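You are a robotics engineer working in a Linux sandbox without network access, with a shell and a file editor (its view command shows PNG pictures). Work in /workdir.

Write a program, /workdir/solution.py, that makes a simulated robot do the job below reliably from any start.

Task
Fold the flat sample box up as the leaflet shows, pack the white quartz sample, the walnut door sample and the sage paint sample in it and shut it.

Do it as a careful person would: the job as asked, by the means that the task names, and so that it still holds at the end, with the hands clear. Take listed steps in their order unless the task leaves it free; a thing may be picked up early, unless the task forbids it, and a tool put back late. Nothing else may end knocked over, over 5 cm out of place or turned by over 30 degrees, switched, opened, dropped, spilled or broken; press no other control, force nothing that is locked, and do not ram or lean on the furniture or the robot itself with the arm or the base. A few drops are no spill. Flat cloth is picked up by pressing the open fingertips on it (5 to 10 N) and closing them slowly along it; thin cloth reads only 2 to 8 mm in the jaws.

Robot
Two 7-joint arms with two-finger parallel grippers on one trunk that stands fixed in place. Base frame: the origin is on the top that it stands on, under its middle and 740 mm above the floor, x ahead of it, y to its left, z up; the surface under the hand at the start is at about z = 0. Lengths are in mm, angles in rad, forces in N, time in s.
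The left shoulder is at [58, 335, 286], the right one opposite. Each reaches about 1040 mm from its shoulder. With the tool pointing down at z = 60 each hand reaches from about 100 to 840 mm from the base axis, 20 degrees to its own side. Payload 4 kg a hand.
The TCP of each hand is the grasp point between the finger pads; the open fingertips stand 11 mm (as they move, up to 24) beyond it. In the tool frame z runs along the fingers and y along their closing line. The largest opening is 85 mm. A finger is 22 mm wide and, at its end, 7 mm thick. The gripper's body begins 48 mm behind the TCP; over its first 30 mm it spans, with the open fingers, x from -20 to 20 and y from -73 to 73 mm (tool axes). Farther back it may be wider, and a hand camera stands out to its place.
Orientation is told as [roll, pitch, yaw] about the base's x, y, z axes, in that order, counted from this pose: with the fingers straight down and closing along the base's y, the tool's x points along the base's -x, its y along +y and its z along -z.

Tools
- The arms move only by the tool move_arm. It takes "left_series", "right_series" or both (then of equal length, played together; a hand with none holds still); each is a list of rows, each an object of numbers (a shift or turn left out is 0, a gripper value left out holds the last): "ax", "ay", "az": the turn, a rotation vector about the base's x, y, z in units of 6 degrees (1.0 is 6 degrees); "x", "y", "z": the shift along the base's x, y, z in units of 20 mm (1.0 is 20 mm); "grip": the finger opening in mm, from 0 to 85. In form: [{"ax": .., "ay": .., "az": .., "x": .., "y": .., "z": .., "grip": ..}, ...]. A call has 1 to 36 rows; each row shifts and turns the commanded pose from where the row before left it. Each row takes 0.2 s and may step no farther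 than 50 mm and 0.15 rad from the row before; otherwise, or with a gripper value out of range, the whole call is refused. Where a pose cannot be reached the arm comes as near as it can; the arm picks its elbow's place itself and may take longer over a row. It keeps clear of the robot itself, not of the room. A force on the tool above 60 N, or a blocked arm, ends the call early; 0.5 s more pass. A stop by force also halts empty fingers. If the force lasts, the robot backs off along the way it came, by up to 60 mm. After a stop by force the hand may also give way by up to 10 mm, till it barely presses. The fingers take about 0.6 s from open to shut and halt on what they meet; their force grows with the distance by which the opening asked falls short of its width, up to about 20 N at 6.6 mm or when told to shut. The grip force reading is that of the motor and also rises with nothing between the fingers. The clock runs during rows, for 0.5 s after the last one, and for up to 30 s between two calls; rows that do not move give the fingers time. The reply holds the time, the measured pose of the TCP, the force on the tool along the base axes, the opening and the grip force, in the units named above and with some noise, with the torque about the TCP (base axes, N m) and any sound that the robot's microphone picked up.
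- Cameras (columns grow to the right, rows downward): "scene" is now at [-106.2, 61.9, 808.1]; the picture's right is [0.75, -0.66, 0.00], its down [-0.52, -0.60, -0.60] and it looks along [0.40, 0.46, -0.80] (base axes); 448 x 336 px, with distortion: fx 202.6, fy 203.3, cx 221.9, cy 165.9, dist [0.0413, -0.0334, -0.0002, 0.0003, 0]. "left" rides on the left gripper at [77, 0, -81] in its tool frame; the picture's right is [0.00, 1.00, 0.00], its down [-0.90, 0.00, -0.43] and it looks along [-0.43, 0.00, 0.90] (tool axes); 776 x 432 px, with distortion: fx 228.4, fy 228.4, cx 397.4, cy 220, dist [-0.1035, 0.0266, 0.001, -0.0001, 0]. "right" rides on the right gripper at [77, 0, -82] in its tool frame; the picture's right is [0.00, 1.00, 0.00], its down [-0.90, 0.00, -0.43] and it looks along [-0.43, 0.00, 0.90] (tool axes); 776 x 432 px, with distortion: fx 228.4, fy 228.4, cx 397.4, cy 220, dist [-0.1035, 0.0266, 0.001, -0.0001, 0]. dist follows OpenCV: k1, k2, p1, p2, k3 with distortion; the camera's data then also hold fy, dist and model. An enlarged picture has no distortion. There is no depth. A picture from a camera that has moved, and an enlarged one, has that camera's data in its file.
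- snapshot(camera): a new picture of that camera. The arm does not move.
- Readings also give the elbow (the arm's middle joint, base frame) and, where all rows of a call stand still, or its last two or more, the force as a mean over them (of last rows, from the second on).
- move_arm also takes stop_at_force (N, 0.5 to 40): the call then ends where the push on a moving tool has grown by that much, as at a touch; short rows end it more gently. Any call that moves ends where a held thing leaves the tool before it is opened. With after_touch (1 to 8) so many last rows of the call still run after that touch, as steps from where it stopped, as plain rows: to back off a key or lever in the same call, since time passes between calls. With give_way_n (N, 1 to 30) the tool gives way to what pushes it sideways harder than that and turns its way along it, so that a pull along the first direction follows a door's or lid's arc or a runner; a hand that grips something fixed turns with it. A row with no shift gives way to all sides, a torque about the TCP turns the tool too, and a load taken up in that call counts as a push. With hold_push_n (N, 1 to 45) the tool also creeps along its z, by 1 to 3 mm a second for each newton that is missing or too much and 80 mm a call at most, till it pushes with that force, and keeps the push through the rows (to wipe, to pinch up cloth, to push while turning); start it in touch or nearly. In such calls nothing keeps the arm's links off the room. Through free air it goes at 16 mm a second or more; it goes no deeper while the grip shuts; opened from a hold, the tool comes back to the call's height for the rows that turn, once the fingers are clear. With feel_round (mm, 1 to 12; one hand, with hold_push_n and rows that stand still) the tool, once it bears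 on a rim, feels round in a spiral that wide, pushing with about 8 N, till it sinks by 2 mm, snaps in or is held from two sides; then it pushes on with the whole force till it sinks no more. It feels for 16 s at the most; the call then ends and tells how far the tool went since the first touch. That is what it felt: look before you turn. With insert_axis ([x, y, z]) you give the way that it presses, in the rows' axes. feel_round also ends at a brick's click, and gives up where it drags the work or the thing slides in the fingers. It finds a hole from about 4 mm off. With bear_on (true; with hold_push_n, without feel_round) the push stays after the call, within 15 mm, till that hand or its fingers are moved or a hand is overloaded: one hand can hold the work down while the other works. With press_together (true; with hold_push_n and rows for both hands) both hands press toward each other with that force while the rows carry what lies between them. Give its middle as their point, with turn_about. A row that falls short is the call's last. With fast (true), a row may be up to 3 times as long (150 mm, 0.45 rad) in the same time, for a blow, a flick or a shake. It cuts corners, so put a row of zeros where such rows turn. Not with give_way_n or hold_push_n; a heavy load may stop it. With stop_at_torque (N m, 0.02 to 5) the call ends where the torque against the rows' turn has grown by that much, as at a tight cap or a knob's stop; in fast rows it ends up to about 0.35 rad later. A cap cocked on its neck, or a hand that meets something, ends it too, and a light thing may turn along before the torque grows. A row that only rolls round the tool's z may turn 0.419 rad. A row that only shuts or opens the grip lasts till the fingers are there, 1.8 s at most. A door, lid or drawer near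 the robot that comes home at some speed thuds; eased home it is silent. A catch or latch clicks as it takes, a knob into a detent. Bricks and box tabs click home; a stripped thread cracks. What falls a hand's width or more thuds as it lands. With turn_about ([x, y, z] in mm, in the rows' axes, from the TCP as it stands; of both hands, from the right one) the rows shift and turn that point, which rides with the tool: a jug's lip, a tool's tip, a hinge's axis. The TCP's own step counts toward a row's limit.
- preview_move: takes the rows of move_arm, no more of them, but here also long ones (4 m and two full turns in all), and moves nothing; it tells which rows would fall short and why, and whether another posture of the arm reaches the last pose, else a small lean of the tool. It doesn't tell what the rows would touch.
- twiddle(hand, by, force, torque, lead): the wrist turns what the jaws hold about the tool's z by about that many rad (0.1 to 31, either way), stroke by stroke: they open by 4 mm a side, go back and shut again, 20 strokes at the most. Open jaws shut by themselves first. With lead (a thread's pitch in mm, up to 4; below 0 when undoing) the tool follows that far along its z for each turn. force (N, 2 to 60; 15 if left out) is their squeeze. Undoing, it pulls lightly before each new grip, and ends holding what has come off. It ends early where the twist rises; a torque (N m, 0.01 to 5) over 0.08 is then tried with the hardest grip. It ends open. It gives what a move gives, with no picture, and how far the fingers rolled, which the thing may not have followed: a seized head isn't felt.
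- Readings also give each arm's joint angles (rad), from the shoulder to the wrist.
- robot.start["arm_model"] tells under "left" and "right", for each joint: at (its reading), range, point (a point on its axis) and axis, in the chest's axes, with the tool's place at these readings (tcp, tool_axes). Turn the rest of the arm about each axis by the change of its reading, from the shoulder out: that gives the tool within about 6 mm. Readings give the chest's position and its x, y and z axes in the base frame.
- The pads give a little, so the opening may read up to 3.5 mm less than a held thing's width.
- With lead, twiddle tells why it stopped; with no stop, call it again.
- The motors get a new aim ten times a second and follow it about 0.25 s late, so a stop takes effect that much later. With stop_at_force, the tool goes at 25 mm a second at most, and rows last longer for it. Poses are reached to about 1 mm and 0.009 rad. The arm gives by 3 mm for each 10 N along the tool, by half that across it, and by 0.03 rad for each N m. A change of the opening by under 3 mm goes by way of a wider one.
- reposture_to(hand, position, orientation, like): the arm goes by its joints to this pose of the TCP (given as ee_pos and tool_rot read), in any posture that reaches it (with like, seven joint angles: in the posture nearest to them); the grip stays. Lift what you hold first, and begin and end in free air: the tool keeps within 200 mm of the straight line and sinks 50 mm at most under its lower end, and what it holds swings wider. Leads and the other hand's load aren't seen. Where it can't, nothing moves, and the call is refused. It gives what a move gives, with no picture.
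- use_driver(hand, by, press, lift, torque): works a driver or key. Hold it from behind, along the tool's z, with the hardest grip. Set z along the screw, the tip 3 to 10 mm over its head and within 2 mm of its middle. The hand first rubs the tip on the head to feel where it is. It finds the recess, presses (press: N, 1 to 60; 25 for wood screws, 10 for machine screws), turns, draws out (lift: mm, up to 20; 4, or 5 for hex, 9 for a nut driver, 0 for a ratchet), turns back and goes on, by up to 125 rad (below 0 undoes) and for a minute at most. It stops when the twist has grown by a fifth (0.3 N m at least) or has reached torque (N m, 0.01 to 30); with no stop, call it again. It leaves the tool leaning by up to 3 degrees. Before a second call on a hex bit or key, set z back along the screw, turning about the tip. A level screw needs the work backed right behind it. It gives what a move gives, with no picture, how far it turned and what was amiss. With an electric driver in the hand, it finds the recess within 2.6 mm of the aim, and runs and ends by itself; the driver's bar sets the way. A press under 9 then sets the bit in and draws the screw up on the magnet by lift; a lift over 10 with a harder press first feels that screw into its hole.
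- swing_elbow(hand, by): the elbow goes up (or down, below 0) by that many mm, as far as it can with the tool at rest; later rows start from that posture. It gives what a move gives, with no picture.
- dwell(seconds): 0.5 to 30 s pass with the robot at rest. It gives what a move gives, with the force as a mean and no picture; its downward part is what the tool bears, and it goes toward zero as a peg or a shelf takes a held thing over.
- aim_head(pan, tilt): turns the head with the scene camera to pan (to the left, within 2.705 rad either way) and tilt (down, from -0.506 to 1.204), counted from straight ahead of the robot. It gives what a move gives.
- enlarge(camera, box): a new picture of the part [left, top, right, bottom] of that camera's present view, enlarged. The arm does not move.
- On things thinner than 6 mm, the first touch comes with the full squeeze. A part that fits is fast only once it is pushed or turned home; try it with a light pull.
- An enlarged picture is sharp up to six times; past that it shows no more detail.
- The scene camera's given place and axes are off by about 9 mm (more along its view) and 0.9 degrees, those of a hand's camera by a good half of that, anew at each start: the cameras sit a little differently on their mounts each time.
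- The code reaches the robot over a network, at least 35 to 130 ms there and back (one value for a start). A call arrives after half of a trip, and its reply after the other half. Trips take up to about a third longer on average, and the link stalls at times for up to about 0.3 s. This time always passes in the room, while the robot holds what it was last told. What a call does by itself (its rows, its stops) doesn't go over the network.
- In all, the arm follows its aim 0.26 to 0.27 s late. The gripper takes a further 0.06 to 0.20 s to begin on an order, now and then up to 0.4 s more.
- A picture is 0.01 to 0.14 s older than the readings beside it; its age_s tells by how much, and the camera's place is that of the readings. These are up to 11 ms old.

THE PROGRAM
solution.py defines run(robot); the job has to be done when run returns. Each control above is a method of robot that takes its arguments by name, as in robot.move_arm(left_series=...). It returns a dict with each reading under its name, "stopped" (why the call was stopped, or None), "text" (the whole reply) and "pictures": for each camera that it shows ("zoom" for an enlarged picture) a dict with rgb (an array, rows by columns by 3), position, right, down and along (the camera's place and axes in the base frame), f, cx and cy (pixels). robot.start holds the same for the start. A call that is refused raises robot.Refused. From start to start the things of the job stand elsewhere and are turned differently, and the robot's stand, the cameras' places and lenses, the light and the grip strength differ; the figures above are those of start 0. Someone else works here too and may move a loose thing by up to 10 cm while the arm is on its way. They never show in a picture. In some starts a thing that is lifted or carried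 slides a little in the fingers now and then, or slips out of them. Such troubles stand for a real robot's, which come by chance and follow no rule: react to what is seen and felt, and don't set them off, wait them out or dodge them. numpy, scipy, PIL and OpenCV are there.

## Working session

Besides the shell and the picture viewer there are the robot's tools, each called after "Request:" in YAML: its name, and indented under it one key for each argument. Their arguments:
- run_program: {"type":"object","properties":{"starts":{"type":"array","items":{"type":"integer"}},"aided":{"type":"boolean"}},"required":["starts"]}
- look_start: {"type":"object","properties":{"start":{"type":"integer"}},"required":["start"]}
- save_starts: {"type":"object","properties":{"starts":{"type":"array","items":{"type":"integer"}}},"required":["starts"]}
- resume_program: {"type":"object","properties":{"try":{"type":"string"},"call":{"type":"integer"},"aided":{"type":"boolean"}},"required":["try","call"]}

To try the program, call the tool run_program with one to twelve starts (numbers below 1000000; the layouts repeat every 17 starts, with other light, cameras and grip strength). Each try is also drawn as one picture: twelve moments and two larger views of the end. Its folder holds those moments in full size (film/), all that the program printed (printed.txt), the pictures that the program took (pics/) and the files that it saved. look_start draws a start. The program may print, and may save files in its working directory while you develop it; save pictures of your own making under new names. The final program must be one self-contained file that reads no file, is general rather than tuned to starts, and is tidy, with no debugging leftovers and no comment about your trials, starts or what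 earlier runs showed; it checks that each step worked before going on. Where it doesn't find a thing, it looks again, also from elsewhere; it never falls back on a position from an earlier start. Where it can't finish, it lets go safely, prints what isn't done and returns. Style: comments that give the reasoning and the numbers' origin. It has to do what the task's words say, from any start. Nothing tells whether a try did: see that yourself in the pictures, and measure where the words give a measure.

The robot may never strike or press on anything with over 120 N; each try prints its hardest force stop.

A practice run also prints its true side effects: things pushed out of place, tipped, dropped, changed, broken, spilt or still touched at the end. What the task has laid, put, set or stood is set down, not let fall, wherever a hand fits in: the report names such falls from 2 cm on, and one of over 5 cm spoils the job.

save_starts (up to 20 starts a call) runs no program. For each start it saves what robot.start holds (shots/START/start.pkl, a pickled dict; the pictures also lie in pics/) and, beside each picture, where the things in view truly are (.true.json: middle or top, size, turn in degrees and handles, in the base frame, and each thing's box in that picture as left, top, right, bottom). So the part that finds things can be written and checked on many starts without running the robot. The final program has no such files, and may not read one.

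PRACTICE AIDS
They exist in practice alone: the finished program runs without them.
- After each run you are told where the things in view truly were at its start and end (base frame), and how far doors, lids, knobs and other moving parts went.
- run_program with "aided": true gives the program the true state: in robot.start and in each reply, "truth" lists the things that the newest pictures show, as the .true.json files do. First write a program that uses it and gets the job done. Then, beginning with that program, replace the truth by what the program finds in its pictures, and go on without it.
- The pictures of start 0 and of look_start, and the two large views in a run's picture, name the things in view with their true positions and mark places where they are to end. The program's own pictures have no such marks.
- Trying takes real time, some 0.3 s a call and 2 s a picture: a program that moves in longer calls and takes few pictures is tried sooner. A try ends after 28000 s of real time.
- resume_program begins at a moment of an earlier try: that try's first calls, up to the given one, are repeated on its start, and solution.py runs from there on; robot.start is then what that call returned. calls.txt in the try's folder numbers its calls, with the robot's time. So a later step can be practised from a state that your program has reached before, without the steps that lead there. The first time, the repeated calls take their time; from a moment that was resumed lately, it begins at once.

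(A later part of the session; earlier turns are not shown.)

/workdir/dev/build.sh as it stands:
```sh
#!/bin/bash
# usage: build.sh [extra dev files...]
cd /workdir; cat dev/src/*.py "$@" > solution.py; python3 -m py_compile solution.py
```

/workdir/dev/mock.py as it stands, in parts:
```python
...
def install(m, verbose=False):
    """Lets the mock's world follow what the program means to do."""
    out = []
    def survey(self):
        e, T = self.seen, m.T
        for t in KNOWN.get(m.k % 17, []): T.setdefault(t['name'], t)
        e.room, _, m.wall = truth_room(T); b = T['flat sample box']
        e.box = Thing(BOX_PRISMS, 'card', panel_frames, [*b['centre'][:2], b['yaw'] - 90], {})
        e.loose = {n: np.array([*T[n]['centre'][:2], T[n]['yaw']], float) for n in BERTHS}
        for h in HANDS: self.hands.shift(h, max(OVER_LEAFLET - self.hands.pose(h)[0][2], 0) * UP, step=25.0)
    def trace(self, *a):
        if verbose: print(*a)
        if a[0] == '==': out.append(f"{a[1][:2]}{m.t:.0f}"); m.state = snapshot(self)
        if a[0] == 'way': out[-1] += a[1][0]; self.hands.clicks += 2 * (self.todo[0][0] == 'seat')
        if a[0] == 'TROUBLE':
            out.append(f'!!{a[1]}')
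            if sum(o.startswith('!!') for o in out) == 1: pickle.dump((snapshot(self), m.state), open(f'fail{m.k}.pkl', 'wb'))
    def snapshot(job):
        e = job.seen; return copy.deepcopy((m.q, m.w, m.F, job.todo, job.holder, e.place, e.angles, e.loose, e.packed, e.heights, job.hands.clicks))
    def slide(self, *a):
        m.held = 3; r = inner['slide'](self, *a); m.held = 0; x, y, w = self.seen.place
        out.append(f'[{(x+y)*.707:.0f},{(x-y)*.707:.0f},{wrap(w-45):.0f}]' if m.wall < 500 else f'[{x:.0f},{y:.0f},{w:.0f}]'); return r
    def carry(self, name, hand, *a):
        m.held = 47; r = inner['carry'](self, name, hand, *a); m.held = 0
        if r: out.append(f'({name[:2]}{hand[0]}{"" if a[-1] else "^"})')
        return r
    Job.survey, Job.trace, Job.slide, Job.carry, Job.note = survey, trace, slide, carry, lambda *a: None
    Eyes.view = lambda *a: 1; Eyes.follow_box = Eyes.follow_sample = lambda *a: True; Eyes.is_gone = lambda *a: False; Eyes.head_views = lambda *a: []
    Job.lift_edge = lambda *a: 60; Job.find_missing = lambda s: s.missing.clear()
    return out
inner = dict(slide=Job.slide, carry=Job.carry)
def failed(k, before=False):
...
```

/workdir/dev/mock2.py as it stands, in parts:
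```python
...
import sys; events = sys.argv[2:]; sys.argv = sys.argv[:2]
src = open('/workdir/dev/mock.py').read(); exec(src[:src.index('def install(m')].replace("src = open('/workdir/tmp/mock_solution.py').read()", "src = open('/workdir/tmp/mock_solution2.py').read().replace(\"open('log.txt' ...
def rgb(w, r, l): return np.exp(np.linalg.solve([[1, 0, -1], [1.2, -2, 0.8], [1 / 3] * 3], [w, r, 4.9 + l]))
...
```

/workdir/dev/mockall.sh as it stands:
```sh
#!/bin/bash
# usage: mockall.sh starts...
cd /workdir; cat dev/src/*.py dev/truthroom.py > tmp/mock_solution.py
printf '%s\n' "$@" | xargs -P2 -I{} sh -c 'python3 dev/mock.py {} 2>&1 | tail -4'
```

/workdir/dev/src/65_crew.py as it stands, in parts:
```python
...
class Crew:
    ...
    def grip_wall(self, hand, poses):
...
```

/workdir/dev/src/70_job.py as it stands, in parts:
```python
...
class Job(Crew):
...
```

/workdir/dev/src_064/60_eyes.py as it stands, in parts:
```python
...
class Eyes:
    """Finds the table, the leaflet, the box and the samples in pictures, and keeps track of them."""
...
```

```bash
cd /workdir; diff -rq dev/src dev/src_064; python3 - <<'EOF'
s=open('/workdir/dev/mock.py').read()
s=s.replace("    Job.lift_edge = lambda *a: 60;","""    def grip_wall(self, *a):
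        m.held = 3; inner['grip_wall'](self, *a); m.held = 0
    def drag(self, by):
        inner['drag'](self, by); out.append(f'<drag {by[0]:.0f},{by[1]:.0f}>')
    Job.grip_wall, Job.drag = grip_wall, drag; Eyes.seek_box = lambda *a: True
    Job.lift_edge = lambda *a: 60;""")
s=s.replace("inner = dict(slide=Job.slide, carry=Job.carry)","inner = dict(slide=Job.slide, carry=Job.carry, grip_wall=Job.grip_wall, drag=Job.drag)")
open('/workdir/dev/mock.py','w').write(s)
EOF
time dev/mockall.sh 1 2 0 3 4 5 6 7 8 9 10 11 12 13 14 15 16
```

```text
Files dev/src/45_strokes.py and dev/src_064/45_strokes.py differ
Files dev/src/65_crew.py and dev/src_064/65_crew.py differ
Files dev/src/70_job.py and dev/src_064/70_job.py differ
2 cr2 (sal) <drag -20,0>r cr85 (whl) (wal) [523,-13,-45]l ea192l ea211l st230l ea246l ea288r st328r cr359l ro397 (whl) (wal) [438,44,165]r se510r cr540l cr572l cr613r li651l up684l pa732 (whl) pa777 (wal) pa806 (sal) sh840l The box is folded, packed and shut. calls 426 cpu 22
1 cr2 (sar) <drag -60,40> <drag -20,20>l cr137 (whr) (sal) [259,99,26] (whr)l ea317 (whl)r ea388l st446r ea469r ea508r st570r cr590r ro632 (whl) (war) (sal) [339,299,63]l se806l cr830r cr863r cr913r li962r up1000r pa1051 (whl) pa1090 (war) pa1129 (sal) sh1165l The box is folded, packed and shut. calls 582 cpu 28
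0 cr2r cr37 (sal) [503,-52,-51]l ea136l ea159l st181l ea199r ea241r st258r cr299l ro337l se378l cr401 [686,132,-36]r cr459r cr499l li536l up583r pa638 (whl) pa673 (wal) pa701 (sal) sh734l The box is folded, packed and shut. calls 360 cpu 16
3 cr2 (wal)r cr75 (whr) (sal) [322,-13,-309]l ea204l ea228l st265r ea290l ea326r st369l cr396l ro437l se478r cr511 (war) (sal) [402,207,-309]r cr641l cr673l li728r up777r pa824 (whr) pa857 (war) pa887 (sal) sh930l The box is folded, packed and shut. calls 463 cpu 29
4 cr2l cr44r ea94 [323,40,0]r ea159l st206r ea233l ea271r st319r cr344l ro373l se406r cr425 (wal) [606,40,-15]r cr503r cr559l li617r up663r pa720 (whl) pa745 (wal) pa767 (sal) sh790l The box is folded, packed and shut. calls 394 cpu 19
6 cr2r cr39 (sal) [472,-27,-47] (whl)l ea155l ea179l st208l ea228r ea271r st288r cr328l ro367l se406l cr429 [571,157,-40]r cr476r cr509l li561l up601r pa641 (whl) pa673 (wal) pa699 (sal) sh718l The box is folded, packed and shut. calls 344 cpu 18
5 cr2l cr35r ea78 (wal) [565,16,-22]l ea160l st182l ea197l ea235r st286l cr321l ro362 [508,-12,-7]l se422l cr441r cr475r cr519 [466,-83,23]r li573r up622r pa673 (whl) pa698 (wal) pa727 (sal) sh753l The box is folded, packed and shut. calls 385 cpu 21
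8 cr2 (whl)r cr71 (sal) [537,-55,-28]l ea171l ea189l st211l ea227l ea263r st322l cr350l ro392l se438l cr460 [622,86,-28]r cr500r cr536l li584l up633r pa697 (whl) pa725 (wal) pa750 (sal) sh774l The box is folded, packed and shut. calls 386 cpu 16
7 cr2 (whl)r cr65 (sal) [507,42,-37]l ea147 !!the arms cannot get at it [549,-29,-60]l ea214l st239l ea261r ea301r st319l cr351l ro398 (wal) [464,-57,15]l se494l cr521r cr559r cr609r li670r up715r pa766 (whl) pa795 (wal) pa828 (sal) sh859l The box is folded, packed and shut. calls 428 cpu 26
9 cr2 (sal)l cr80r ea127 (wal) [519,-78,-132]l ea217l st242l ea265r ea300l st335r cr357r ro395r se429l cr446 [646,106,-35]r cr502r cr542l li590l up637r pa684 (whl^) pa718 (wal) pa740 (sal) sh764l The box is folded, packed and shut. calls 376 cpu 18
11 cr2 (whl) <drag -20,20>r cr89 (sal) [501,-68,-40]l ea176l ea195l st218l ea233r ea276r st293r cr335l ro372l se413l cr434 (wal) [684,-54,5]r cr517 (wal) [642,45,-25]r cr610l li643l up688r pa747 (whl) pa771 (wal) pa810 (sal) sh837l The box is folded, packed and shut. calls 419 cpu 22
10 cr2r cr35 (whl) [554,-53,-33]l ea129l ea151l st170l ea185l ea220r st262l cr292l ro331 [497,-110,20]l se401l cr423r cr460 !!the arms cannot get at it [271,4,-168]l cr546r li580l up614l pa657 (whl) pa695 (wal^) !!no hand can take it to the box (wal) [539,-39,-153] (wal) pa802 (sal) sh830l The box is folded, packed and shut. calls 431 cpu 33
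  File "/workdir/dev/mock.py", line 11, in __init__
    s.start = pickle.load(open(f'/workdir/shots/{k}/start.pkl', 'rb')); s.T = {}; s.k = k
                          ~~~~^^^^^^^^^^^^^^^^^^^^^^^^^^^^^^^^^^^^^^^
FileNotFoundError: [Errno 2] No such file or directory: '/workdir/shots/13/start.pkl'
14 cr2 (wal)r cr79 (whl) [493,-15,-42]l ea184l ea201l st217l ea243r ea276r st299r cr333l ro374l se417l cr441 [252,56,-154]l cr497l cr530l li568l up606l pa649 (whl) pa685 (wal) pa721 (sal) sh752l The box is folded, packed and shut. calls 355 cpu 19
12 cr2r cr47 (wal) [532,-43,-33]l ea124l ea140l st163l ea178l ea215r st262l cr293 (sal)l ro372 [575,-57,12] (whl)l se467l cr487r cr527l cr573 [490,-1,12]r li642r up679r pa728 (whl) pa755 (wal) pa779 (sal) sh803l The box is folded, packed and shut. calls 397 cpu 22
15 cr2 (wal)r cr75 (whl) [608,-105,-60] (whl)l ea199l ea228l st255l ea285r ea317r st347l cr379l ro433 [523,-48,-0]l se495l cr516r cr554r cr601 (whl) [467,8,7]r li681r up717r pa765 (whl) pa807 (wal) pa831 (sal) sh856l The box is folded, packed and shut. calls 432 cpu 21
16 cr2r cr46 (wal) (sal) [520,-24,-36]l ea165l ea181l st204l ea219l ea256r st302r cr334l ro369 [534,-38,2]l se441l cr461r cr500 [619,103,-36]r cr549l li586l up628r pa675 (whl) pa716 (wal) pa751 (sal) sh784l The box is folded, packed and shut. calls 382 cpu 20
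real	2m59.444s
user	5m47.275s
sys	0m6.414s
```

```bash
cd /workdir; dev/build.sh dev/watch.py; free -m | head -2; df -h /workdir | tail -1
```

```text
               total        used        free      shared  buff/cache   available
Mem:            3984         330        3380          13         494        3653
/dev/vda        252G  2.5G   79G   4% /
```

Request:
run_program:
  starts: [69,70,62,63,64,65,66,67,68,71,74,86]
  aided: true

```text
start 69: the program ran to its end; ended at 1263 s after 668 calls; force stops 0; side effects: none; picture: runs/067_start69/film.png
truly, at the start (base frame, mm): flat sample box middle [121.0, -169.0, 2.0], turned 176.0 degrees; white quartz sample middle [94.0, 168.0, 10.0], turned -63.0 degrees; flat sample box inside top [121.0, -170.0, 3.0], turned 176.0 degrees; walnut door sample middle [3.0, 200.0, 10.0], turned 96.0 degrees; sage paint sample middle [273.0, 34.0, 10.0], turned 117.0 degrees; sample box leaflet middle [359.0, -283.0, 133.0], turned -92.0 degrees; flat sample box left side middle [238.0, -177.0, 2.0], turned to 0.0 degrees (shut 90.0, open 0.0); flat sample box left back ear middle [230.0, -298.0, 2.0], turned to 0.0 degrees (shut 90.0, open 0.0); flat sample box left front ear middle [246.0, -54.0, 2.0], turned to -0.0 degrees (shut 90.0, open 0.0)
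truly, at the end (base frame, mm): flat sample box middle [296.0, 294.0, 2.0], turned 155.0 degrees; white quartz sample middle [274.0, 243.0, 13.0], turned -25.0 degrees; flat sample box inside top [295.0, 293.0, 3.0], turned 155.0 degrees; walnut door sample middle [99.0, 173.0, 10.0], turned 86.0 degrees; sage paint sample middle [-25.0, -198.0, 10.0], turned -63.0 degrees; flat sample box right lid wing middle [134.0, 145.0, 103.0], turned to 99.8 degrees (shut 90.0, open 0.0); flat sample box lid middle [206.0, 102.0, 85.0], turned to -0.5 degrees (shut 90.0, open 0.0); flat sample box lid flap middle [179.0, 43.0, 158.0], turned to 79.1 degrees (shut 90.0, open 0.0); flat sample box right back ear middle [199.0, 235.0, 27.0], turned to 87.6 degrees (shut 90.0, open 0.0); flat sample box back wall middle [246.0, 188.0, 17.0], turned to 36.2 degrees (shut 90.0, open 0.0); flat sample box left lid wing middle [286.0, 75.0, 103.0], turned to 99.4 degrees (shut 90.0, open 0.0); flat sample box right side middle [213.0, 333.0, 27.0], turned to 89.8 degrees (shut 90.0, open 0.0); flat sample box left back ear middle [314.0, 184.0, 27.0], turned to 91.6 degrees (shut 90.0, open 0.0); flat sample box left side middle [379.0, 256.0, 27.0], turned to 89.9 degrees (shut 90.0, open 0.0); flat sample box wall top middle [336.0, 379.0, 52.0], turned to 91.3 degrees (shut 90.0, open 0.0); flat sample box inner wall middle [334.0, 376.0, 27.0], turned to 87.9 degrees (shut 90.0, open 0.0)
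truly, parts that move: flat sample box left side turns from 90 (shut) to 0 (open) degrees: 0 at the start, 0 to 161 on the way, 89.9 at the end; flat sample box left back ear turns from 90 (shut) to 0 (open) degrees: 0 at the start, -78.4 to 158.1 on the way, 91.6 at the end; flat sample box left front ear turns from 90 (shut) to 0 (open) degrees: -0 at the start, -78.4 to 151.6 on the way, 89.6 at the end; flat sample box front wall turns from 90 (shut) to 0 (open) degrees: -0 at the start, -0 to 90.1 on the way, 89.4 at the end; flat sample box wall top turns from 90 (shut) to 0 (open) degrees: -0 at the start, -0 to 97.7 on the way, 91.3 at the end; flat sample box inner wall turns from 90 (shut) to 0 (open) degrees: 0 at the start, 0 to 109.4 on the way, 87.9 at the end; flat sample box back wall turns from 90 (shut) to 0 (open) degrees: -0 at the start, -0.5 to 89.1 on the way, 36.2 at the end; flat sample box right front ear turns from 90 (shut) to 0 (open) degrees: -0 at the start, -54.5 to 155 on the way, 89.6 at the end
Gave up: there is no other place for the walnut door sample. Not done: pack walnut door sample, pack sage paint sample, shut lid.

start 70: the program ran to its end; ended at 1095 s after 590 calls; force stops 0; side effects: none; picture: runs/067_start70/film.png
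truly, at the start (base frame, mm): flat sample box middle [281.0, 279.0, 2.0], turned 120.0 degrees; white quartz sample middle [613.0, 469.0, 10.0], turned 138.0 degrees; flat sample box inside top [279.0, 278.0, 3.0], turned 120.0 degrees; walnut door sample middle [466.0, 532.0, 10.0], turned -146.0 degrees; sage paint sample middle [548.0, 257.0, 10.0], turned 127.0 degrees; sample box leaflet middle [348.0, -45.0, 133.0], turned -130.0 degrees; flat sample box right front ear middle [327.0, 442.0, 2.0], turned to -0.0 degrees (shut 90.0, open 0.0); flat sample box left side middle [340.0, 178.0, 2.0], turned to 0.0 degrees (shut 90.0, open 0.0); flat sample box left back ear middle [235.0, 116.0, 2.0], turned to 0.0 degrees (shut 90.0, open 0.0); flat sample box inner wall middle [435.0, 370.0, 2.0], turned to 0.0 degrees (shut 90.0, open 0.0); flat sample box wall top middle [411.0, 355.0, 2.0], turned to -0.0 degrees (shut 90.0, open 0.0); flat sample box front wall middle [386.0, 341.0, 2.0], turned to -0.0 degrees (shut 90.0, open 0.0); flat sample box left front ear middle [445.0, 240.0, 2.0], turned to -0.0 degrees (shut 90.0, open 0.0); flat sample box left lid wing middle [126.0, 63.0, 2.0], turned to 0.0 degrees (shut 90.0, open 0.0); flat sample box back wall middle [175.0, 217.0, 2.0], turned to -0.0 degrees (shut 90.0, open 0.0); flat sample box right side middle [221.0, 380.0, 2.0], turned to 0.0 degrees (shut 90.0, open 0.0)
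truly, at the end (base frame, mm): flat sample box inside top [507.0, 356.0, 3.0], turned 111.0 degrees; flat sample box lid middle [502.0, 354.0, 50.0], turned to 93.8 degrees (shut 90.0, open 0.0); flat sample box left lid wing middle [535.0, 277.0, 30.0], turned to 98.0 degrees (shut 90.0, open 0.0); flat sample box left side middle [541.0, 271.0, 27.0], turned to 89.8 degrees (shut 90.0, open 0.0); flat sample box back wall middle [418.0, 322.0, 27.0], turned to 87.8 degrees (shut 90.0, open 0.0); flat sample box wall top middle [596.0, 390.0, 53.0], turned to 91.0 degrees (shut 90.0, open 0.0); flat sample box lid flap middle [589.0, 387.0, 26.0], turned to 86.0 degrees (shut 90.0, open 0.0); flat sample box inner wall middle [593.0, 389.0, 27.0], turned to 88.2 degrees (shut 90.0, open 0.0); flat sample box right lid wing middle [475.0, 433.0, 30.0], turned to 99.9 degrees (shut 90.0, open 0.0); flat sample box front wall middle [599.0, 391.0, 27.0], turned to 89.4 degrees (shut 90.0, open 0.0); flat sample box right side middle [476.0, 442.0, 27.0], turned to 89.8 degrees (shut 90.0, open 0.0); sample box leaflet middle [348.0, -45.0, 133.0], turned -130.0 degrees
truly, parts that move: flat sample box right front ear turns from 90 (shut) to 0 (open) degrees: -0 at the start, -77.6 to 155.2 on the way, 89.6 at the end; flat sample box left side turns from 90 (shut) to 0 (open) degrees: 0 at the start, 0 to 160.3 on the way, 89.8 at the end; flat sample box left back ear turns from 90 (shut) to 0 (open) degrees: 0 at the start, -75 to 162.2 on the way, 91.4 at the end; flat sample box inner wall turns from 90 (shut) to 0 (open) degrees: 0 at the start, 0 to 108.8 on the way, 88.2 at the end; flat sample box wall top turns from 90 (shut) to 0 (open) degrees: -0 at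 the start, -0 to 97.6 on the way, 91 at the end; flat sample box front wall turns from 90 (shut) to 0 (open) degrees: -0 at the start, -0 to 90.4 on the way, 89.4 at the end; flat sample box left front ear turns from 90 (shut) to 0 (open) degrees: -0 at the start, -76 to 145.8 on the way, 89.6 at the end; flat sample box left lid wing turns from 90 (shut) to 0 (open) degrees: 0 at the start, 0 to 172 on the way, 98 at the end
The box is folded, packed and shut.

start 62: the program ran to its end; ended at 1314 s after 701 calls; force stops 0; side effects: none; picture: runs/067_start62/film.png
truly, at the start (base frame, mm): flat sample box middle [286.0, 342.0, 2.0], turned 140.0 degrees; white quartz sample middle [338.0, 626.0, 10.0], turned 53.0 degrees; flat sample box inside top [285.0, 341.0, 3.0], turned 140.0 degrees; walnut door sample middle [481.0, 609.0, 10.0], turned 148.0 degrees; sage paint sample middle [537.0, 470.0, 10.0], turned 136.0 degrees; sample box leaflet middle [423.0, 71.0, 133.0], turned -131.0 degrees; flat sample box inner wall middle [402.0, 479.0, 2.0], turned to 0.0 degrees (shut 90.0, open 0.0); flat sample box wall top middle [384.0, 457.0, 2.0], turned to -0.0 degrees (shut 90.0, open 0.0); flat sample box front wall middle [365.0, 435.0, 2.0], turned to -0.0 degrees (shut 90.0, open 0.0); flat sample box left front ear middle [455.0, 360.0, 2.0], turned to -0.0 degrees (shut 90.0, open 0.0); flat sample box right front ear middle [276.0, 511.0, 2.0], turned to -0.0 degrees (shut 90.0, open 0.0); flat sample box left back ear middle [297.0, 174.0, 2.0], turned to 0.0 degrees (shut 90.0, open 0.0); flat sample box left side middle [376.0, 266.0, 2.0], turned to 0.0 degrees (shut 90.0, open 0.0); flat sample box right side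 middle [197.0, 418.0, 2.0], turned to 0.0 degrees (shut 90.0, open 0.0); flat sample box left lid wing middle [211.0, 88.0, 2.0], turned to 0.0 degrees (shut 90.0, open 0.0); flat sample box back wall middle [207.0, 249.0, 2.0], turned to -0.0 degrees (shut 90.0, open 0.0)
truly, at the end (base frame, mm): flat sample box inside top [335.0, 474.0, 3.0], turned -5.0 degrees; flat sample box lid middle [336.0, 479.0, 50.0], turned to 93.8 degrees (shut 90.0, open 0.0); flat sample box right lid wing middle [419.0, 469.0, 30.0], turned to 98.3 degrees (shut 90.0, open 0.0); flat sample box right side middle [427.0, 465.0, 27.0], turned to 89.6 degrees (shut 90.0, open 0.0); flat sample box back wall middle [343.0, 569.0, 27.0], turned to 87.7 degrees (shut 90.0, open 0.0); flat sample box wall top middle [328.0, 379.0, 53.0], turned to 89.7 degrees (shut 90.0, open 0.0); flat sample box left lid wing middle [252.0, 483.0, 30.0], turned to 99.8 degrees (shut 90.0, open 0.0); flat sample box lid flap middle [328.0, 387.0, 27.0], turned to 86.0 degrees (shut 90.0, open 0.0); flat sample box inner wall middle [328.0, 383.0, 27.0], turned to 89.5 degrees (shut 90.0, open 0.0); flat sample box left side middle [244.0, 479.0, 27.0], turned to 89.8 degrees (shut 90.0, open 0.0); flat sample box front wall middle [328.0, 375.0, 27.0], turned to 89.4 degrees (shut 90.0, open 0.0); sample box leaflet middle [423.0, 71.0, 133.0], turned -131.0 degrees
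truly, parts that move: flat sample box inner wall turns from 90 (shut) to 0 (open) degrees: 0 at the start, -0.1 to 109.3 on the way, 89.5 at the end; flat sample box wall top turns from 90 (shut) to 0 (open) degrees: -0 at the start, -0 to 98.1 on the way, 89.7 at the end; flat sample box front wall turns from 90 (shut) to 0 (open) degrees: -0 at the start, -0 to 90.5 on the way, 89.4 at the end; flat sample box left front ear turns from 90 (shut) to 0 (open) degrees: -0 at the start, -77.5 to 153.9 on the way, 89.6 at the end; flat sample box right front ear turns from 90 (shut) to 0 (open) degrees: -0 at the start, -78 to 155 on the way, 89.6 at the end; flat sample box left back ear turns from 90 (shut) to 0 (open) degrees: 0 at the start, -77.5 to 158.7 on the way, 89.8 at the end; flat sample box left side turns from 90 (shut) to 0 (open) degrees: 0 at the start, 0 to 160.7 on the way, 89.8 at the end; flat sample box right side turns from 90 (shut) to 0 (open) degrees: 0 at the start, 0 to 160.8 on the way, 89.6 at the end
The box is folded, packed and shut.

start 63: the program ran to its end; ended at 1274 s after 660 calls; force stops 0; side effects: none; picture: runs/067_start63/film.png
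truly, at the start (base frame, mm): flat sample box middle [266.0, 427.0, 2.0], turned 125.0 degrees; white quartz sample middle [450.0, 698.0, 10.0], turned 123.0 degrees; flat sample box inside top [265.0, 426.0, 3.0], turned 125.0 degrees; walnut door sample middle [601.0, 343.0, 10.0], turned 78.0 degrees; sage paint sample middle [589.0, 537.0, 10.0], turned -76.0 degrees; sample box leaflet middle [374.0, -11.0, 133.0], turned -136.0 degrees; flat sample box inner wall middle [413.0, 531.0, 2.0], turned to 0.0 degrees (shut 90.0, open 0.0); flat sample box wall top middle [389.0, 515.0, 2.0], turned to -0.0 degrees (shut 90.0, open 0.0); flat sample box front wall middle [366.0, 498.0, 2.0], turned to -0.0 degrees (shut 90.0, open 0.0); flat sample box right front ear middle [298.0, 594.0, 2.0], turned to -0.0 degrees (shut 90.0, open 0.0); flat sample box left front ear middle [434.0, 403.0, 2.0], turned to -0.0 degrees (shut 90.0, open 0.0); flat sample box right side middle [198.0, 523.0, 2.0], turned to 0.0 degrees (shut 90.0, open 0.0); flat sample box left side middle [334.0, 332.0, 2.0], turned to 0.0 degrees (shut 90.0, open 0.0); flat sample box left back ear middle [235.0, 261.0, 2.0], turned to 0.0 degrees (shut 90.0, open 0.0); flat sample box left lid wing middle [131.0, 199.0, 2.0], turned to 0.0 degrees (shut 90.0, open 0.0)
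truly, at the end (base frame, mm): flat sample box middle [276.0, 347.0, 2.0], turned 162.0 degrees; flat sample box inside top [276.0, 346.0, 3.0], turned 162.0 degrees; flat sample box lid middle [274.0, 341.0, 50.0], turned to 93.7 degrees (shut 90.0, open 0.0); flat sample box left lid wing middle [355.0, 317.0, 30.0], turned to 98.1 degrees (shut 90.0, open 0.0); flat sample box left side middle [363.0, 319.0, 27.0], turned to 89.9 degrees (shut 90.0, open 0.0); flat sample box back wall middle [246.0, 254.0, 27.0], turned to 87.7 degrees (shut 90.0, open 0.0); flat sample box wall top middle [306.0, 436.0, 52.0], turned to 92.0 degrees (shut 90.0, open 0.0); flat sample box right lid wing middle [196.0, 369.0, 30.0], turned to 99.8 degrees (shut 90.0, open 0.0); flat sample box lid flap middle [303.0, 428.0, 27.0], turned to 86.0 degrees (shut 90.0, open 0.0); flat sample box inner wall middle [304.0, 432.0, 27.0], turned to 87.2 degrees (shut 90.0, open 0.0); flat sample box right side middle [189.0, 376.0, 27.0], turned to 90.1 degrees (shut 90.0, open 0.0); flat sample box front wall middle [307.0, 439.0, 27.0], turned to 89.5 degrees (shut 90.0, open 0.0); sample box leaflet middle [374.0, -11.0, 133.0], turned -136.0 degrees
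truly, parts that move: flat sample box inner wall turns from 90 (shut) to 0 (open) degrees: 0 at the start, 0 to 108.6 on the way, 87.2 at the end; flat sample box wall top turns from 90 (shut) to 0 (open) degrees: -0 at the start, -0 to 98.1 on the way, 92 at the end; flat sample box front wall turns from 90 (shut) to 0 (open) degrees: -0 at the start, -0 to 90.5 on the way, 89.5 at the end; flat sample box right front ear turns from 90 (shut) to 0 (open) degrees: -0 at the start, -77.8 to 157.9 on the way, 89.6 at the end; flat sample box left front ear turns from 90 (shut) to 0 (open) degrees: -0 at the start, -77.3 to 147.2 on the way, 89.6 at the end; flat sample box right side turns from 90 (shut) to 0 (open) degrees: 0 at the start, 0 to 160.7 on the way, 90.1 at the end; flat sample box left side turns from 90 (shut) to 0 (open) degrees: 0 at the start, 0 to 160.7 on the way, 89.9 at the end; flat sample box left back ear turns from 90 (shut) to 0 (open) degrees: 0 at the start, -77.2 to 150.4 on the way, 89.5 at the end
The box is folded, packed and shut.

start 64: the program ran to its end; ended at 1209 s after 646 calls; force stops 0; side effects: none; picture: runs/067_start64/film.png
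truly, at the start (base frame, mm): flat sample box middle [256.0, 413.0, 2.0], turned 139.0 degrees; white quartz sample middle [448.0, 584.0, 10.0], turned -25.0 degrees; flat sample box inside top [255.0, 411.0, 3.0], turned 139.0 degrees; walnut door sample middle [584.0, 490.0, 10.0], turned -141.0 degrees; sage paint sample middle [661.0, 383.0, 10.0], turned -157.0 degrees; sample box leaflet middle [392.0, 92.0, 133.0], turned -134.0 degrees; flat sample box wall top middle [354.0, 527.0, 2.0], turned to -0.0 degrees (shut 90.0, open 0.0); flat sample box inner wall middle [373.0, 549.0, 2.0], turned to 0.0 degrees (shut 90.0, open 0.0); flat sample box front wall middle [336.0, 505.0, 2.0], turned to -0.0 degrees (shut 90.0, open 0.0); flat sample box left front ear middle [424.0, 429.0, 2.0], turned to -0.0 degrees (shut 90.0, open 0.0); flat sample box right front ear middle [247.0, 582.0, 2.0], turned to -0.0 degrees (shut 90.0, open 0.0); flat sample box left side middle [345.0, 336.0, 2.0], turned to 0.0 degrees (shut 90.0, open 0.0); flat sample box right side middle [167.0, 489.0, 2.0], turned to 0.0 degrees (shut 90.0, open 0.0); flat sample box left lid wing middle [179.0, 159.0, 2.0], turned to 0.0 degrees (shut 90.0, open 0.0); flat sample box left back ear middle [265.0, 244.0, 2.0], turned to 0.0 degrees (shut 90.0, open 0.0); flat sample box back wall middle [176.0, 320.0, 2.0], turned to -0.0 degrees (shut 90.0, open 0.0)
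truly, at the end (base frame, mm): flat sample box middle [507.0, 515.0, 2.0], turned 29.0 degrees; white quartz sample middle [479.0, 562.0, 13.0], turned -151.0 degrees; flat sample box inside top [506.0, 516.0, 3.0], turned 29.0 degrees; walnut door sample middle [780.0, 228.0, 10.0], turned -141.0 degrees; sage paint sample middle [661.0, 383.0, 10.0], turned -157.0 degrees; flat sample box right side middle [587.0, 560.0, 27.0], turned to 89.7 degrees (shut 90.0, open 0.0); flat sample box right back ear middle [516.0, 627.0, 27.0], turned to 90.3 degrees (shut 90.0, open 0.0); flat sample box right front ear middle [607.0, 464.0, 27.0], turned to 89.6 degrees (shut 90.0, open 0.0); flat sample box wall top middle [553.0, 433.0, 53.0], turned to 88.9 degrees (shut 90.0, open 0.0); flat sample box inner wall middle [551.0, 436.0, 28.0], turned to 90.3 degrees (shut 90.0, open 0.0); flat sample box front wall middle [554.0, 430.0, 27.0], turned to 89.4 degrees (shut 90.0, open 0.0); flat sample box back wall middle [449.0, 617.0, 16.0], turned to 33.8 degrees (shut 90.0, open 0.0); flat sample box left back ear middle [406.0, 565.0, 27.0], turned to 90.0 degrees (shut 90.0, open 0.0); flat sample box left side middle [427.0, 470.0, 27.0], turned to 90.0 degrees (shut 90.0, open 0.0); flat sample box right lid wing middle [477.0, 738.0, 98.0], turned to 98.9 degrees (shut 90.0, open 0.0); flat sample box lid middle [400.0, 703.0, 79.0], turned to -1.5 degrees (shut 90.0, open 0.0)
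truly, parts that move: flat sample box wall top turns from 90 (shut) to 0 (open) degrees: -0 at the start, -0 to 98.1 on the way, 88.9 at the end; flat sample box inner wall turns from 90 (shut) to 0 (open) degrees: 0 at the start, 0 to 109 on the way, 90.3 at the end; flat sample box front wall turns from 90 (shut) to 0 (open) degrees: -0 at the start, -0 to 90.5 on the way, 89.4 at the end; flat sample box left front ear turns from 90 (shut) to 0 (open) degrees: -0 at the start, -76.3 to 152.1 on the way, 89.6 at the end; flat sample box right front ear turns from 90 (shut) to 0 (open) degrees: -0 at the start, -77.8 to 159.4 on the way, 89.6 at the end; flat sample box left side turns from 90 (shut) to 0 (open) degrees: 0 at the start, 0 to 160.4 on the way, 90 at the end; flat sample box right side turns from 90 (shut) to 0 (open) degrees: 0 at the start, 0 to 160.8 on the way, 89.7 at the end; flat sample box left lid wing turns from 90 (shut) to 0 (open) degrees: 0 at the start, 0 to 172 on the way, 99.9 at the end
Gave up: there is no other place for the walnut door sample. Not done: pack walnut door sample, pack sage paint sample, shut lid.

start 65: the program ran to its end; ended at 1177 s after 619 calls; force stops 0; side effects: none; picture: runs/067_start65/film.png
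truly, at the start (base frame, mm): flat sample box middle [278.0, 379.0, 2.0], turned 161.0 degrees; white quartz sample middle [511.0, 350.0, 10.0], turned -107.0 degrees; flat sample box inside top [278.0, 377.0, 3.0], turned 161.0 degrees; walnut door sample middle [489.0, 573.0, 10.0], turned -133.0 degrees; sage paint sample middle [655.0, 475.0, 10.0], turned 46.0 degrees; flat sample box left front ear middle [428.0, 457.0, 2.0], turned to -0.0 degrees (shut 90.0, open 0.0); sample box leaflet middle [518.0, 77.0, 133.0], turned -133.0 degrees; flat sample box inner wall middle [336.0, 549.0, 2.0], turned to 0.0 degrees (shut 90.0, open 0.0); flat sample box wall top middle [327.0, 522.0, 2.0], turned to -0.0 degrees (shut 90.0, open 0.0); flat sample box front wall middle [317.0, 495.0, 2.0], turned to -0.0 degrees (shut 90.0, open 0.0); flat sample box left lid wing middle [302.0, 115.0, 2.0], turned to 0.0 degrees (shut 90.0, open 0.0); flat sample box left side middle [389.0, 341.0, 2.0], turned to 0.0 degrees (shut 90.0, open 0.0); flat sample box left back ear middle [350.0, 226.0, 2.0], turned to 0.0 degrees (shut 90.0, open 0.0); flat sample box lid middle [202.0, 152.0, 2.0], turned to 0.0 degrees (shut 90.0, open 0.0); flat sample box lid flap middle [166.0, 46.0, 2.0], turned to 0.0 degrees (shut 90.0, open 0.0); flat sample box right front ear middle [207.0, 532.0, 2.0], turned to -0.0 degrees (shut 90.0, open 0.0)
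truly, at the end (base frame, mm): flat sample box inside top [290.0, 367.0, 3.0], turned 160.0 degrees; flat sample box lid middle [288.0, 362.0, 50.0], turned to 93.6 degrees (shut 90.0, open 0.0); flat sample box left lid wing middle [368.0, 336.0, 31.0], turned to 99.3 degrees (shut 90.0, open 0.0); flat sample box left side middle [377.0, 338.0, 27.0], turned to 89.8 degrees (shut 90.0, open 0.0); flat sample box back wall middle [258.0, 277.0, 27.0], turned to 87.6 degrees (shut 90.0, open 0.0); flat sample box wall top middle [323.0, 457.0, 52.0], turned to 92.2 degrees (shut 90.0, open 0.0); flat sample box right lid wing middle [211.0, 393.0, 31.0], turned to 99.7 degrees (shut 90.0, open 0.0); flat sample box lid flap middle [320.0, 449.0, 27.0], turned to 86.1 degrees (shut 90.0, open 0.0); flat sample box inner wall middle [321.0, 453.0, 27.0], turned to 87.0 degrees (shut 90.0, open 0.0); flat sample box right side middle [205.0, 400.0, 27.0], turned to 89.8 degrees (shut 90.0, open 0.0); flat sample box front wall middle [324.0, 460.0, 27.0], turned to 89.5 degrees (shut 90.0, open 0.0); sample box leaflet middle [518.0, 77.0, 133.0], turned -133.0 degrees
truly, parts that move: flat sample box left front ear turns from 90 (shut) to 0 (open) degrees: -0 at the start, -76.9 to 150.6 on the way, 89.6 at the end; flat sample box inner wall turns from 90 (shut) to 0 (open) degrees: 0 at the start, 0 to 110.1 on the way, 87 at the end; flat sample box wall top turns from 90 (shut) to 0 (open) degrees: -0 at the start, -0 to 97.7 on the way, 92.2 at the end; flat sample box front wall turns from 90 (shut) to 0 (open) degrees: -0 at the start, -0 to 90.1 on the way, 89.5 at the end; flat sample box left lid wing turns from 90 (shut) to 0 (open) degrees: 0 at the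 start, 0 to 172 on the way, 99.3 at the end; flat sample box left side turns from 90 (shut) to 0 (open) degrees: 0 at the start, 0 to 160.6 on the way, 89.8 at the end; flat sample box left back ear turns from 90 (shut) to 0 (open) degrees: 0 at the start, -76.8 to 151.6 on the way, 89.5 at the end; flat sample box lid turns from 90 (shut) to 0 (open) degrees: 0 at the start, -7.7 to 93.6 on the way, 93.6 at the end
The box is folded, packed and shut.

start 66: the program ran to its end; ended at 1441 s after 742 calls; force stops 0; side effects: none; picture: runs/067_start66/film.png
truly, at the start (base frame, mm): flat sample box middle [236.0, 404.0, 2.0], turned 150.0 degrees; white quartz sample middle [412.0, 641.0, 10.0], turned 42.0 degrees; flat sample box inside top [235.0, 403.0, 3.0], turned 150.0 degrees; walnut door sample middle [487.0, 490.0, 10.0], turned -120.0 degrees; sage paint sample middle [741.0, 433.0, 10.0], turned -112.0 degrees; sample box leaflet middle [502.0, 163.0, 133.0], turned -131.0 degrees; flat sample box left front ear middle [398.0, 452.0, 2.0], turned to -0.0 degrees (shut 90.0, open 0.0); flat sample box inner wall middle [325.0, 560.0, 2.0], turned to 0.0 degrees (shut 90.0, open 0.0); flat sample box wall top middle [311.0, 535.0, 2.0], turned to -0.0 degrees (shut 90.0, open 0.0); flat sample box front wall middle [297.0, 510.0, 2.0], turned to -0.0 degrees (shut 90.0, open 0.0); flat sample box left lid wing middle [208.0, 140.0, 2.0], turned to 0.0 degrees (shut 90.0, open 0.0); flat sample box left side middle [338.0, 346.0, 2.0], turned to 0.0 degrees (shut 90.0, open 0.0); flat sample box left back ear middle [277.0, 240.0, 2.0], turned to 0.0 degrees (shut 90.0, open 0.0); flat sample box right front ear middle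 [195.0, 569.0, 2.0], turned to -0.0 degrees (shut 90.0, open 0.0); flat sample box lid middle [117.0, 196.0, 2.0], turned to 0.0 degrees (shut 90.0, open 0.0); flat sample box back wall middle [175.0, 298.0, 2.0], turned to -0.0 degrees (shut 90.0, open 0.0)
truly, at the end (base frame, mm): flat sample box inside top [184.0, 120.0, 3.0], turned -23.0 degrees; flat sample box lid middle [186.0, 125.0, 50.0], turned to 93.8 degrees (shut 90.0, open 0.0); flat sample box right lid wing middle [263.0, 90.0, 30.0], turned to 98.9 degrees (shut 90.0, open 0.0); flat sample box right side middle [268.0, 83.0, 27.0], turned to 90.1 degrees (shut 90.0, open 0.0); flat sample box back wall middle [222.0, 208.0, 27.0], turned to 87.7 degrees (shut 90.0, open 0.0); flat sample box wall top middle [148.0, 32.0, 53.0], turned to 89.8 degrees (shut 90.0, open 0.0); flat sample box lid flap middle [151.0, 40.0, 27.0], turned to 86.0 degrees (shut 90.0, open 0.0); flat sample box inner wall middle [149.0, 36.0, 27.0], turned to 89.4 degrees (shut 90.0, open 0.0); flat sample box left lid wing middle [108.0, 155.0, 30.0], turned to 99.7 degrees (shut 90.0, open 0.0); flat sample box front wall middle [146.0, 29.0, 27.0], turned to 89.4 degrees (shut 90.0, open 0.0); flat sample box left side middle [99.0, 154.0, 27.0], turned to 90.0 degrees (shut 90.0, open 0.0); sample box leaflet middle [502.0, 163.0, 133.0], turned -131.0 degrees
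truly, parts that move: flat sample box left front ear turns from 90 (shut) to 0 (open) degrees: -0 at the start, -76.6 to 152.9 on the way, 89.6 at the end; flat sample box inner wall turns from 90 (shut) to 0 (open) degrees: 0 at the start, 0 to 108.1 on the way, 89.4 at the end; flat sample box wall top turns from 90 (shut) to 0 (open) degrees: -0 at the start, -0 to 98 on the way, 89.8 at the end; flat sample box front wall turns from 90 (shut) to 0 (open) degrees: -0 at the start, -0 to 90.5 on the way, 89.4 at the end; flat sample box left lid wing turns from 90 (shut) to 0 (open) degrees: 0 at the start, 0 to 172 on the way, 99.7 at the end; flat sample box left side turns from 90 (shut) to 0 (open) degrees: 0 at the start, 0 to 160.5 on the way, 90 at the end; flat sample box left back ear turns from 90 (shut) to 0 (open) degrees: 0 at the start, -76.5 to 153.8 on the way, 89.5 at the end; flat sample box right front ear turns from 90 (shut) to 0 (open) degrees: -0 at the start, -77.4 to 159.6 on the way, 89.6 at the end
The box is folded, packed and shut.

start 67: the program ran to its end; ended at 1246 s after 667 calls; force stops 0; side effects: none; picture: runs/067_start67/film.png
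truly, at the start (base frame, mm): flat sample box middle [251.0, 425.0, 2.0], turned 122.0 degrees; white quartz sample middle [517.0, 691.0, 10.0], turned 177.0 degrees; flat sample box inside top [250.0, 424.0, 3.0], turned 122.0 degrees; walnut door sample middle [585.0, 461.0, 10.0], turned -92.0 degrees; sage paint sample middle [583.0, 306.0, 10.0], turned -66.0 degrees; sample box leaflet middle [331.0, 9.0, 133.0], turned -131.0 degrees; flat sample box inner wall middle [404.0, 520.0, 2.0], turned to 0.0 degrees (shut 90.0, open 0.0); flat sample box wall top middle [379.0, 505.0, 2.0], turned to -0.0 degrees (shut 90.0, open 0.0); flat sample box front wall middle [355.0, 490.0, 2.0], turned to -0.0 degrees (shut 90.0, open 0.0); flat sample box left front ear middle [417.0, 391.0, 2.0], turned to -0.0 degrees (shut 90.0, open 0.0); flat sample box right front ear middle [293.0, 589.0, 2.0], turned to -0.0 degrees (shut 90.0, open 0.0); flat sample box left side middle [313.0, 326.0, 2.0], turned to 0.0 degrees (shut 90.0, open 0.0); flat sample box left back ear middle [210.0, 261.0, 2.0], turned to 0.0 degrees (shut 90.0, open 0.0); flat sample box right side middle [189.0, 524.0, 2.0], turned to 0.0 degrees (shut 90.0, open 0.0); flat sample box left lid wing middle [102.0, 205.0, 2.0], turned to 0.0 degrees (shut 90.0, open 0.0)
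truly, at the end (base frame, mm): flat sample box inside top [359.0, 388.0, 3.0], turned -17.0 degrees; flat sample box lid middle [360.0, 393.0, 49.0], turned to 94.3 degrees (shut 90.0, open 0.0); flat sample box right lid wing middle [440.0, 366.0, 29.0], turned to 98.5 degrees (shut 90.0, open 0.0); flat sample box back wall middle [387.0, 480.0, 27.0], turned to 87.7 degrees (shut 90.0, open 0.0); flat sample box right side middle [446.0, 360.0, 27.0], turned to 89.8 degrees (shut 90.0, open 0.0); flat sample box wall top middle [331.0, 297.0, 53.0], turned to 90.7 degrees (shut 90.0, open 0.0); flat sample box left lid wing middle [279.0, 415.0, 29.0], turned to 99.6 degrees (shut 90.0, open 0.0); flat sample box left side middle [271.0, 413.0, 27.0], turned to 89.8 degrees (shut 90.0, open 0.0); flat sample box lid flap middle [334.0, 305.0, 25.0], turned to 85.4 degrees (shut 90.0, open 0.0); flat sample box inner wall middle [332.0, 301.0, 27.0], turned to 88.5 degrees (shut 90.0, open 0.0); flat sample box front wall middle [330.0, 294.0, 27.0], turned to 89.4 degrees (shut 90.0, open 0.0); sample box leaflet middle [331.0, 9.0, 133.0], turned -131.0 degrees
truly, parts that move: flat sample box inner wall turns from 90 (shut) to 0 (open) degrees: 0 at the start, 0 to 109.4 on the way, 88.5 at the end; flat sample box wall top turns from 90 (shut) to 0 (open) degrees: -0 at the start, -0 to 97.5 on the way, 90.7 at the end; flat sample box front wall turns from 90 (shut) to 0 (open) degrees: -0 at the start, -0 to 89.9 on the way, 89.4 at the end; flat sample box left front ear turns from 90 (shut) to 0 (open) degrees: -0 at the start, -76.6 to 154.1 on the way, 89.6 at the end; flat sample box right front ear turns from 90 (shut) to 0 (open) degrees: -0 at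 the start, -78.2 to 155.2 on the way, 89.6 at the end; flat sample box left side turns from 90 (shut) to 0 (open) degrees: 0 at the start, 0 to 160.5 on the way, 89.8 at the end; flat sample box left back ear turns from 90 (shut) to 0 (open) degrees: 0 at the start, -76.5 to 151.9 on the way, 89.5 at the end; flat sample box right side turns from 90 (shut) to 0 (open) degrees: 0 at the start, 0 to 160.9 on the way, 89.8 at the end
The box is folded, packed and shut.

start 68: the program ran to its end; ended at 1365 s after 732 calls; force stops 0; side effects: none; picture: runs/067_start68/film.png
truly, at the start (base frame, mm): flat sample box middle [279.0, 312.0, 2.0], turned 122.0 degrees; white quartz sample middle [404.0, 691.0, 10.0], turned 27.0 degrees; flat sample box inside top [278.0, 311.0, 3.0], turned 122.0 degrees; walnut door sample middle [567.0, 629.0, 10.0], turned -105.0 degrees; sage paint sample middle [572.0, 338.0, 10.0], turned -166.0 degrees; sample box leaflet middle [433.0, 34.0, 133.0], turned -127.0 degrees; flat sample box inner wall middle [431.0, 407.0, 2.0], turned to 0.0 degrees (shut 90.0, open 0.0); flat sample box right front ear middle [321.0, 476.0, 2.0], turned to -0.0 degrees (shut 90.0, open 0.0); flat sample box wall top middle [407.0, 392.0, 2.0], turned to -0.0 degrees (shut 90.0, open 0.0); flat sample box left back ear middle [238.0, 148.0, 2.0], turned to 0.0 degrees (shut 90.0, open 0.0); flat sample box front wall middle [383.0, 377.0, 2.0], turned to -0.0 degrees (shut 90.0, open 0.0); flat sample box left side middle [341.0, 212.0, 2.0], turned to 0.0 degrees (shut 90.0, open 0.0); flat sample box left lid wing middle [130.0, 93.0, 2.0], turned to 0.0 degrees (shut 90.0, open 0.0); flat sample box left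 front ear middle [445.0, 277.0, 2.0], turned to -0.0 degrees (shut 90.0, open 0.0); flat sample box right side middle [217.0, 411.0, 2.0], turned to 0.0 degrees (shut 90.0, open 0.0); flat sample box back wall middle [175.0, 247.0, 2.0], turned to -0.0 degrees (shut 90.0, open 0.0)
truly, at the end (base frame, mm): flat sample box middle [200.0, 219.0, 2.0], turned -37.0 degrees; flat sample box lid middle [204.0, 225.0, 53.0], turned to 91.8 degrees (shut 90.0, open 0.0); flat sample box back wall middle [258.0, 297.0, 27.0], turned to 87.6 degrees (shut 90.0, open 0.0); flat sample box right lid wing middle [269.0, 172.0, 34.0], turned to 98.9 degrees (shut 90.0, open 0.0); flat sample box right side middle [273.0, 164.0, 27.0], turned to 90.1 degrees (shut 90.0, open 0.0); flat sample box left lid wing middle [135.0, 272.0, 34.0], turned to 99.7 degrees (shut 90.0, open 0.0); flat sample box wall top middle [144.0, 144.0, 53.0], turned to 90.0 degrees (shut 90.0, open 0.0); flat sample box left side middle [127.0, 274.0, 27.0], turned to 89.8 degrees (shut 90.0, open 0.0); flat sample box lid flap middle [149.0, 151.0, 33.0], turned to 87.8 degrees (shut 90.0, open 0.0); flat sample box inner wall middle [146.0, 147.0, 27.0], turned to 89.2 degrees (shut 90.0, open 0.0); flat sample box front wall middle [142.0, 141.0, 27.0], turned to 89.4 degrees (shut 90.0, open 0.0); sample box leaflet middle [433.0, 34.0, 133.0], turned -127.0 degrees
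truly, parts that move: flat sample box inner wall turns from 90 (shut) to 0 (open) degrees: 0 at the start, 0 to 109.4 on the way, 89.2 at the end; flat sample box right front ear turns from 90 (shut) to 0 (open) degrees: -0 at the start, -78.5 to 157.3 on the way, 89.6 at the end; flat sample box wall top turns from 90 (shut) to 0 (open) degrees: -0 at the start, -0 to 97.9 on the way, 90 at the end; flat sample box left back ear turns from 90 (shut) to 0 (open) degrees: 0 at the start, -77.4 to 157.9 on the way, 90.8 at the end; flat sample box front wall turns from 90 (shut) to 0 (open) degrees: -0 at the start, -0 to 90.4 on the way, 89.4 at the end; flat sample box left side turns from 90 (shut) to 0 (open) degrees: 0 at the start, 0 to 160.7 on the way, 89.8 at the end; flat sample box left lid wing turns from 90 (shut) to 0 (open) degrees: 0 at the start, 0 to 172 on the way, 99.7 at the end; flat sample box left front ear turns from 90 (shut) to 0 (open) degrees: -0 at the start, -77.5 to 154 on the way, 89.6 at the end
The box is folded, packed and shut.

start 71: the program ran to its end; ended at 1485 s after 787 calls; force stops 0; side effects: none; picture: runs/067_start71/film.png
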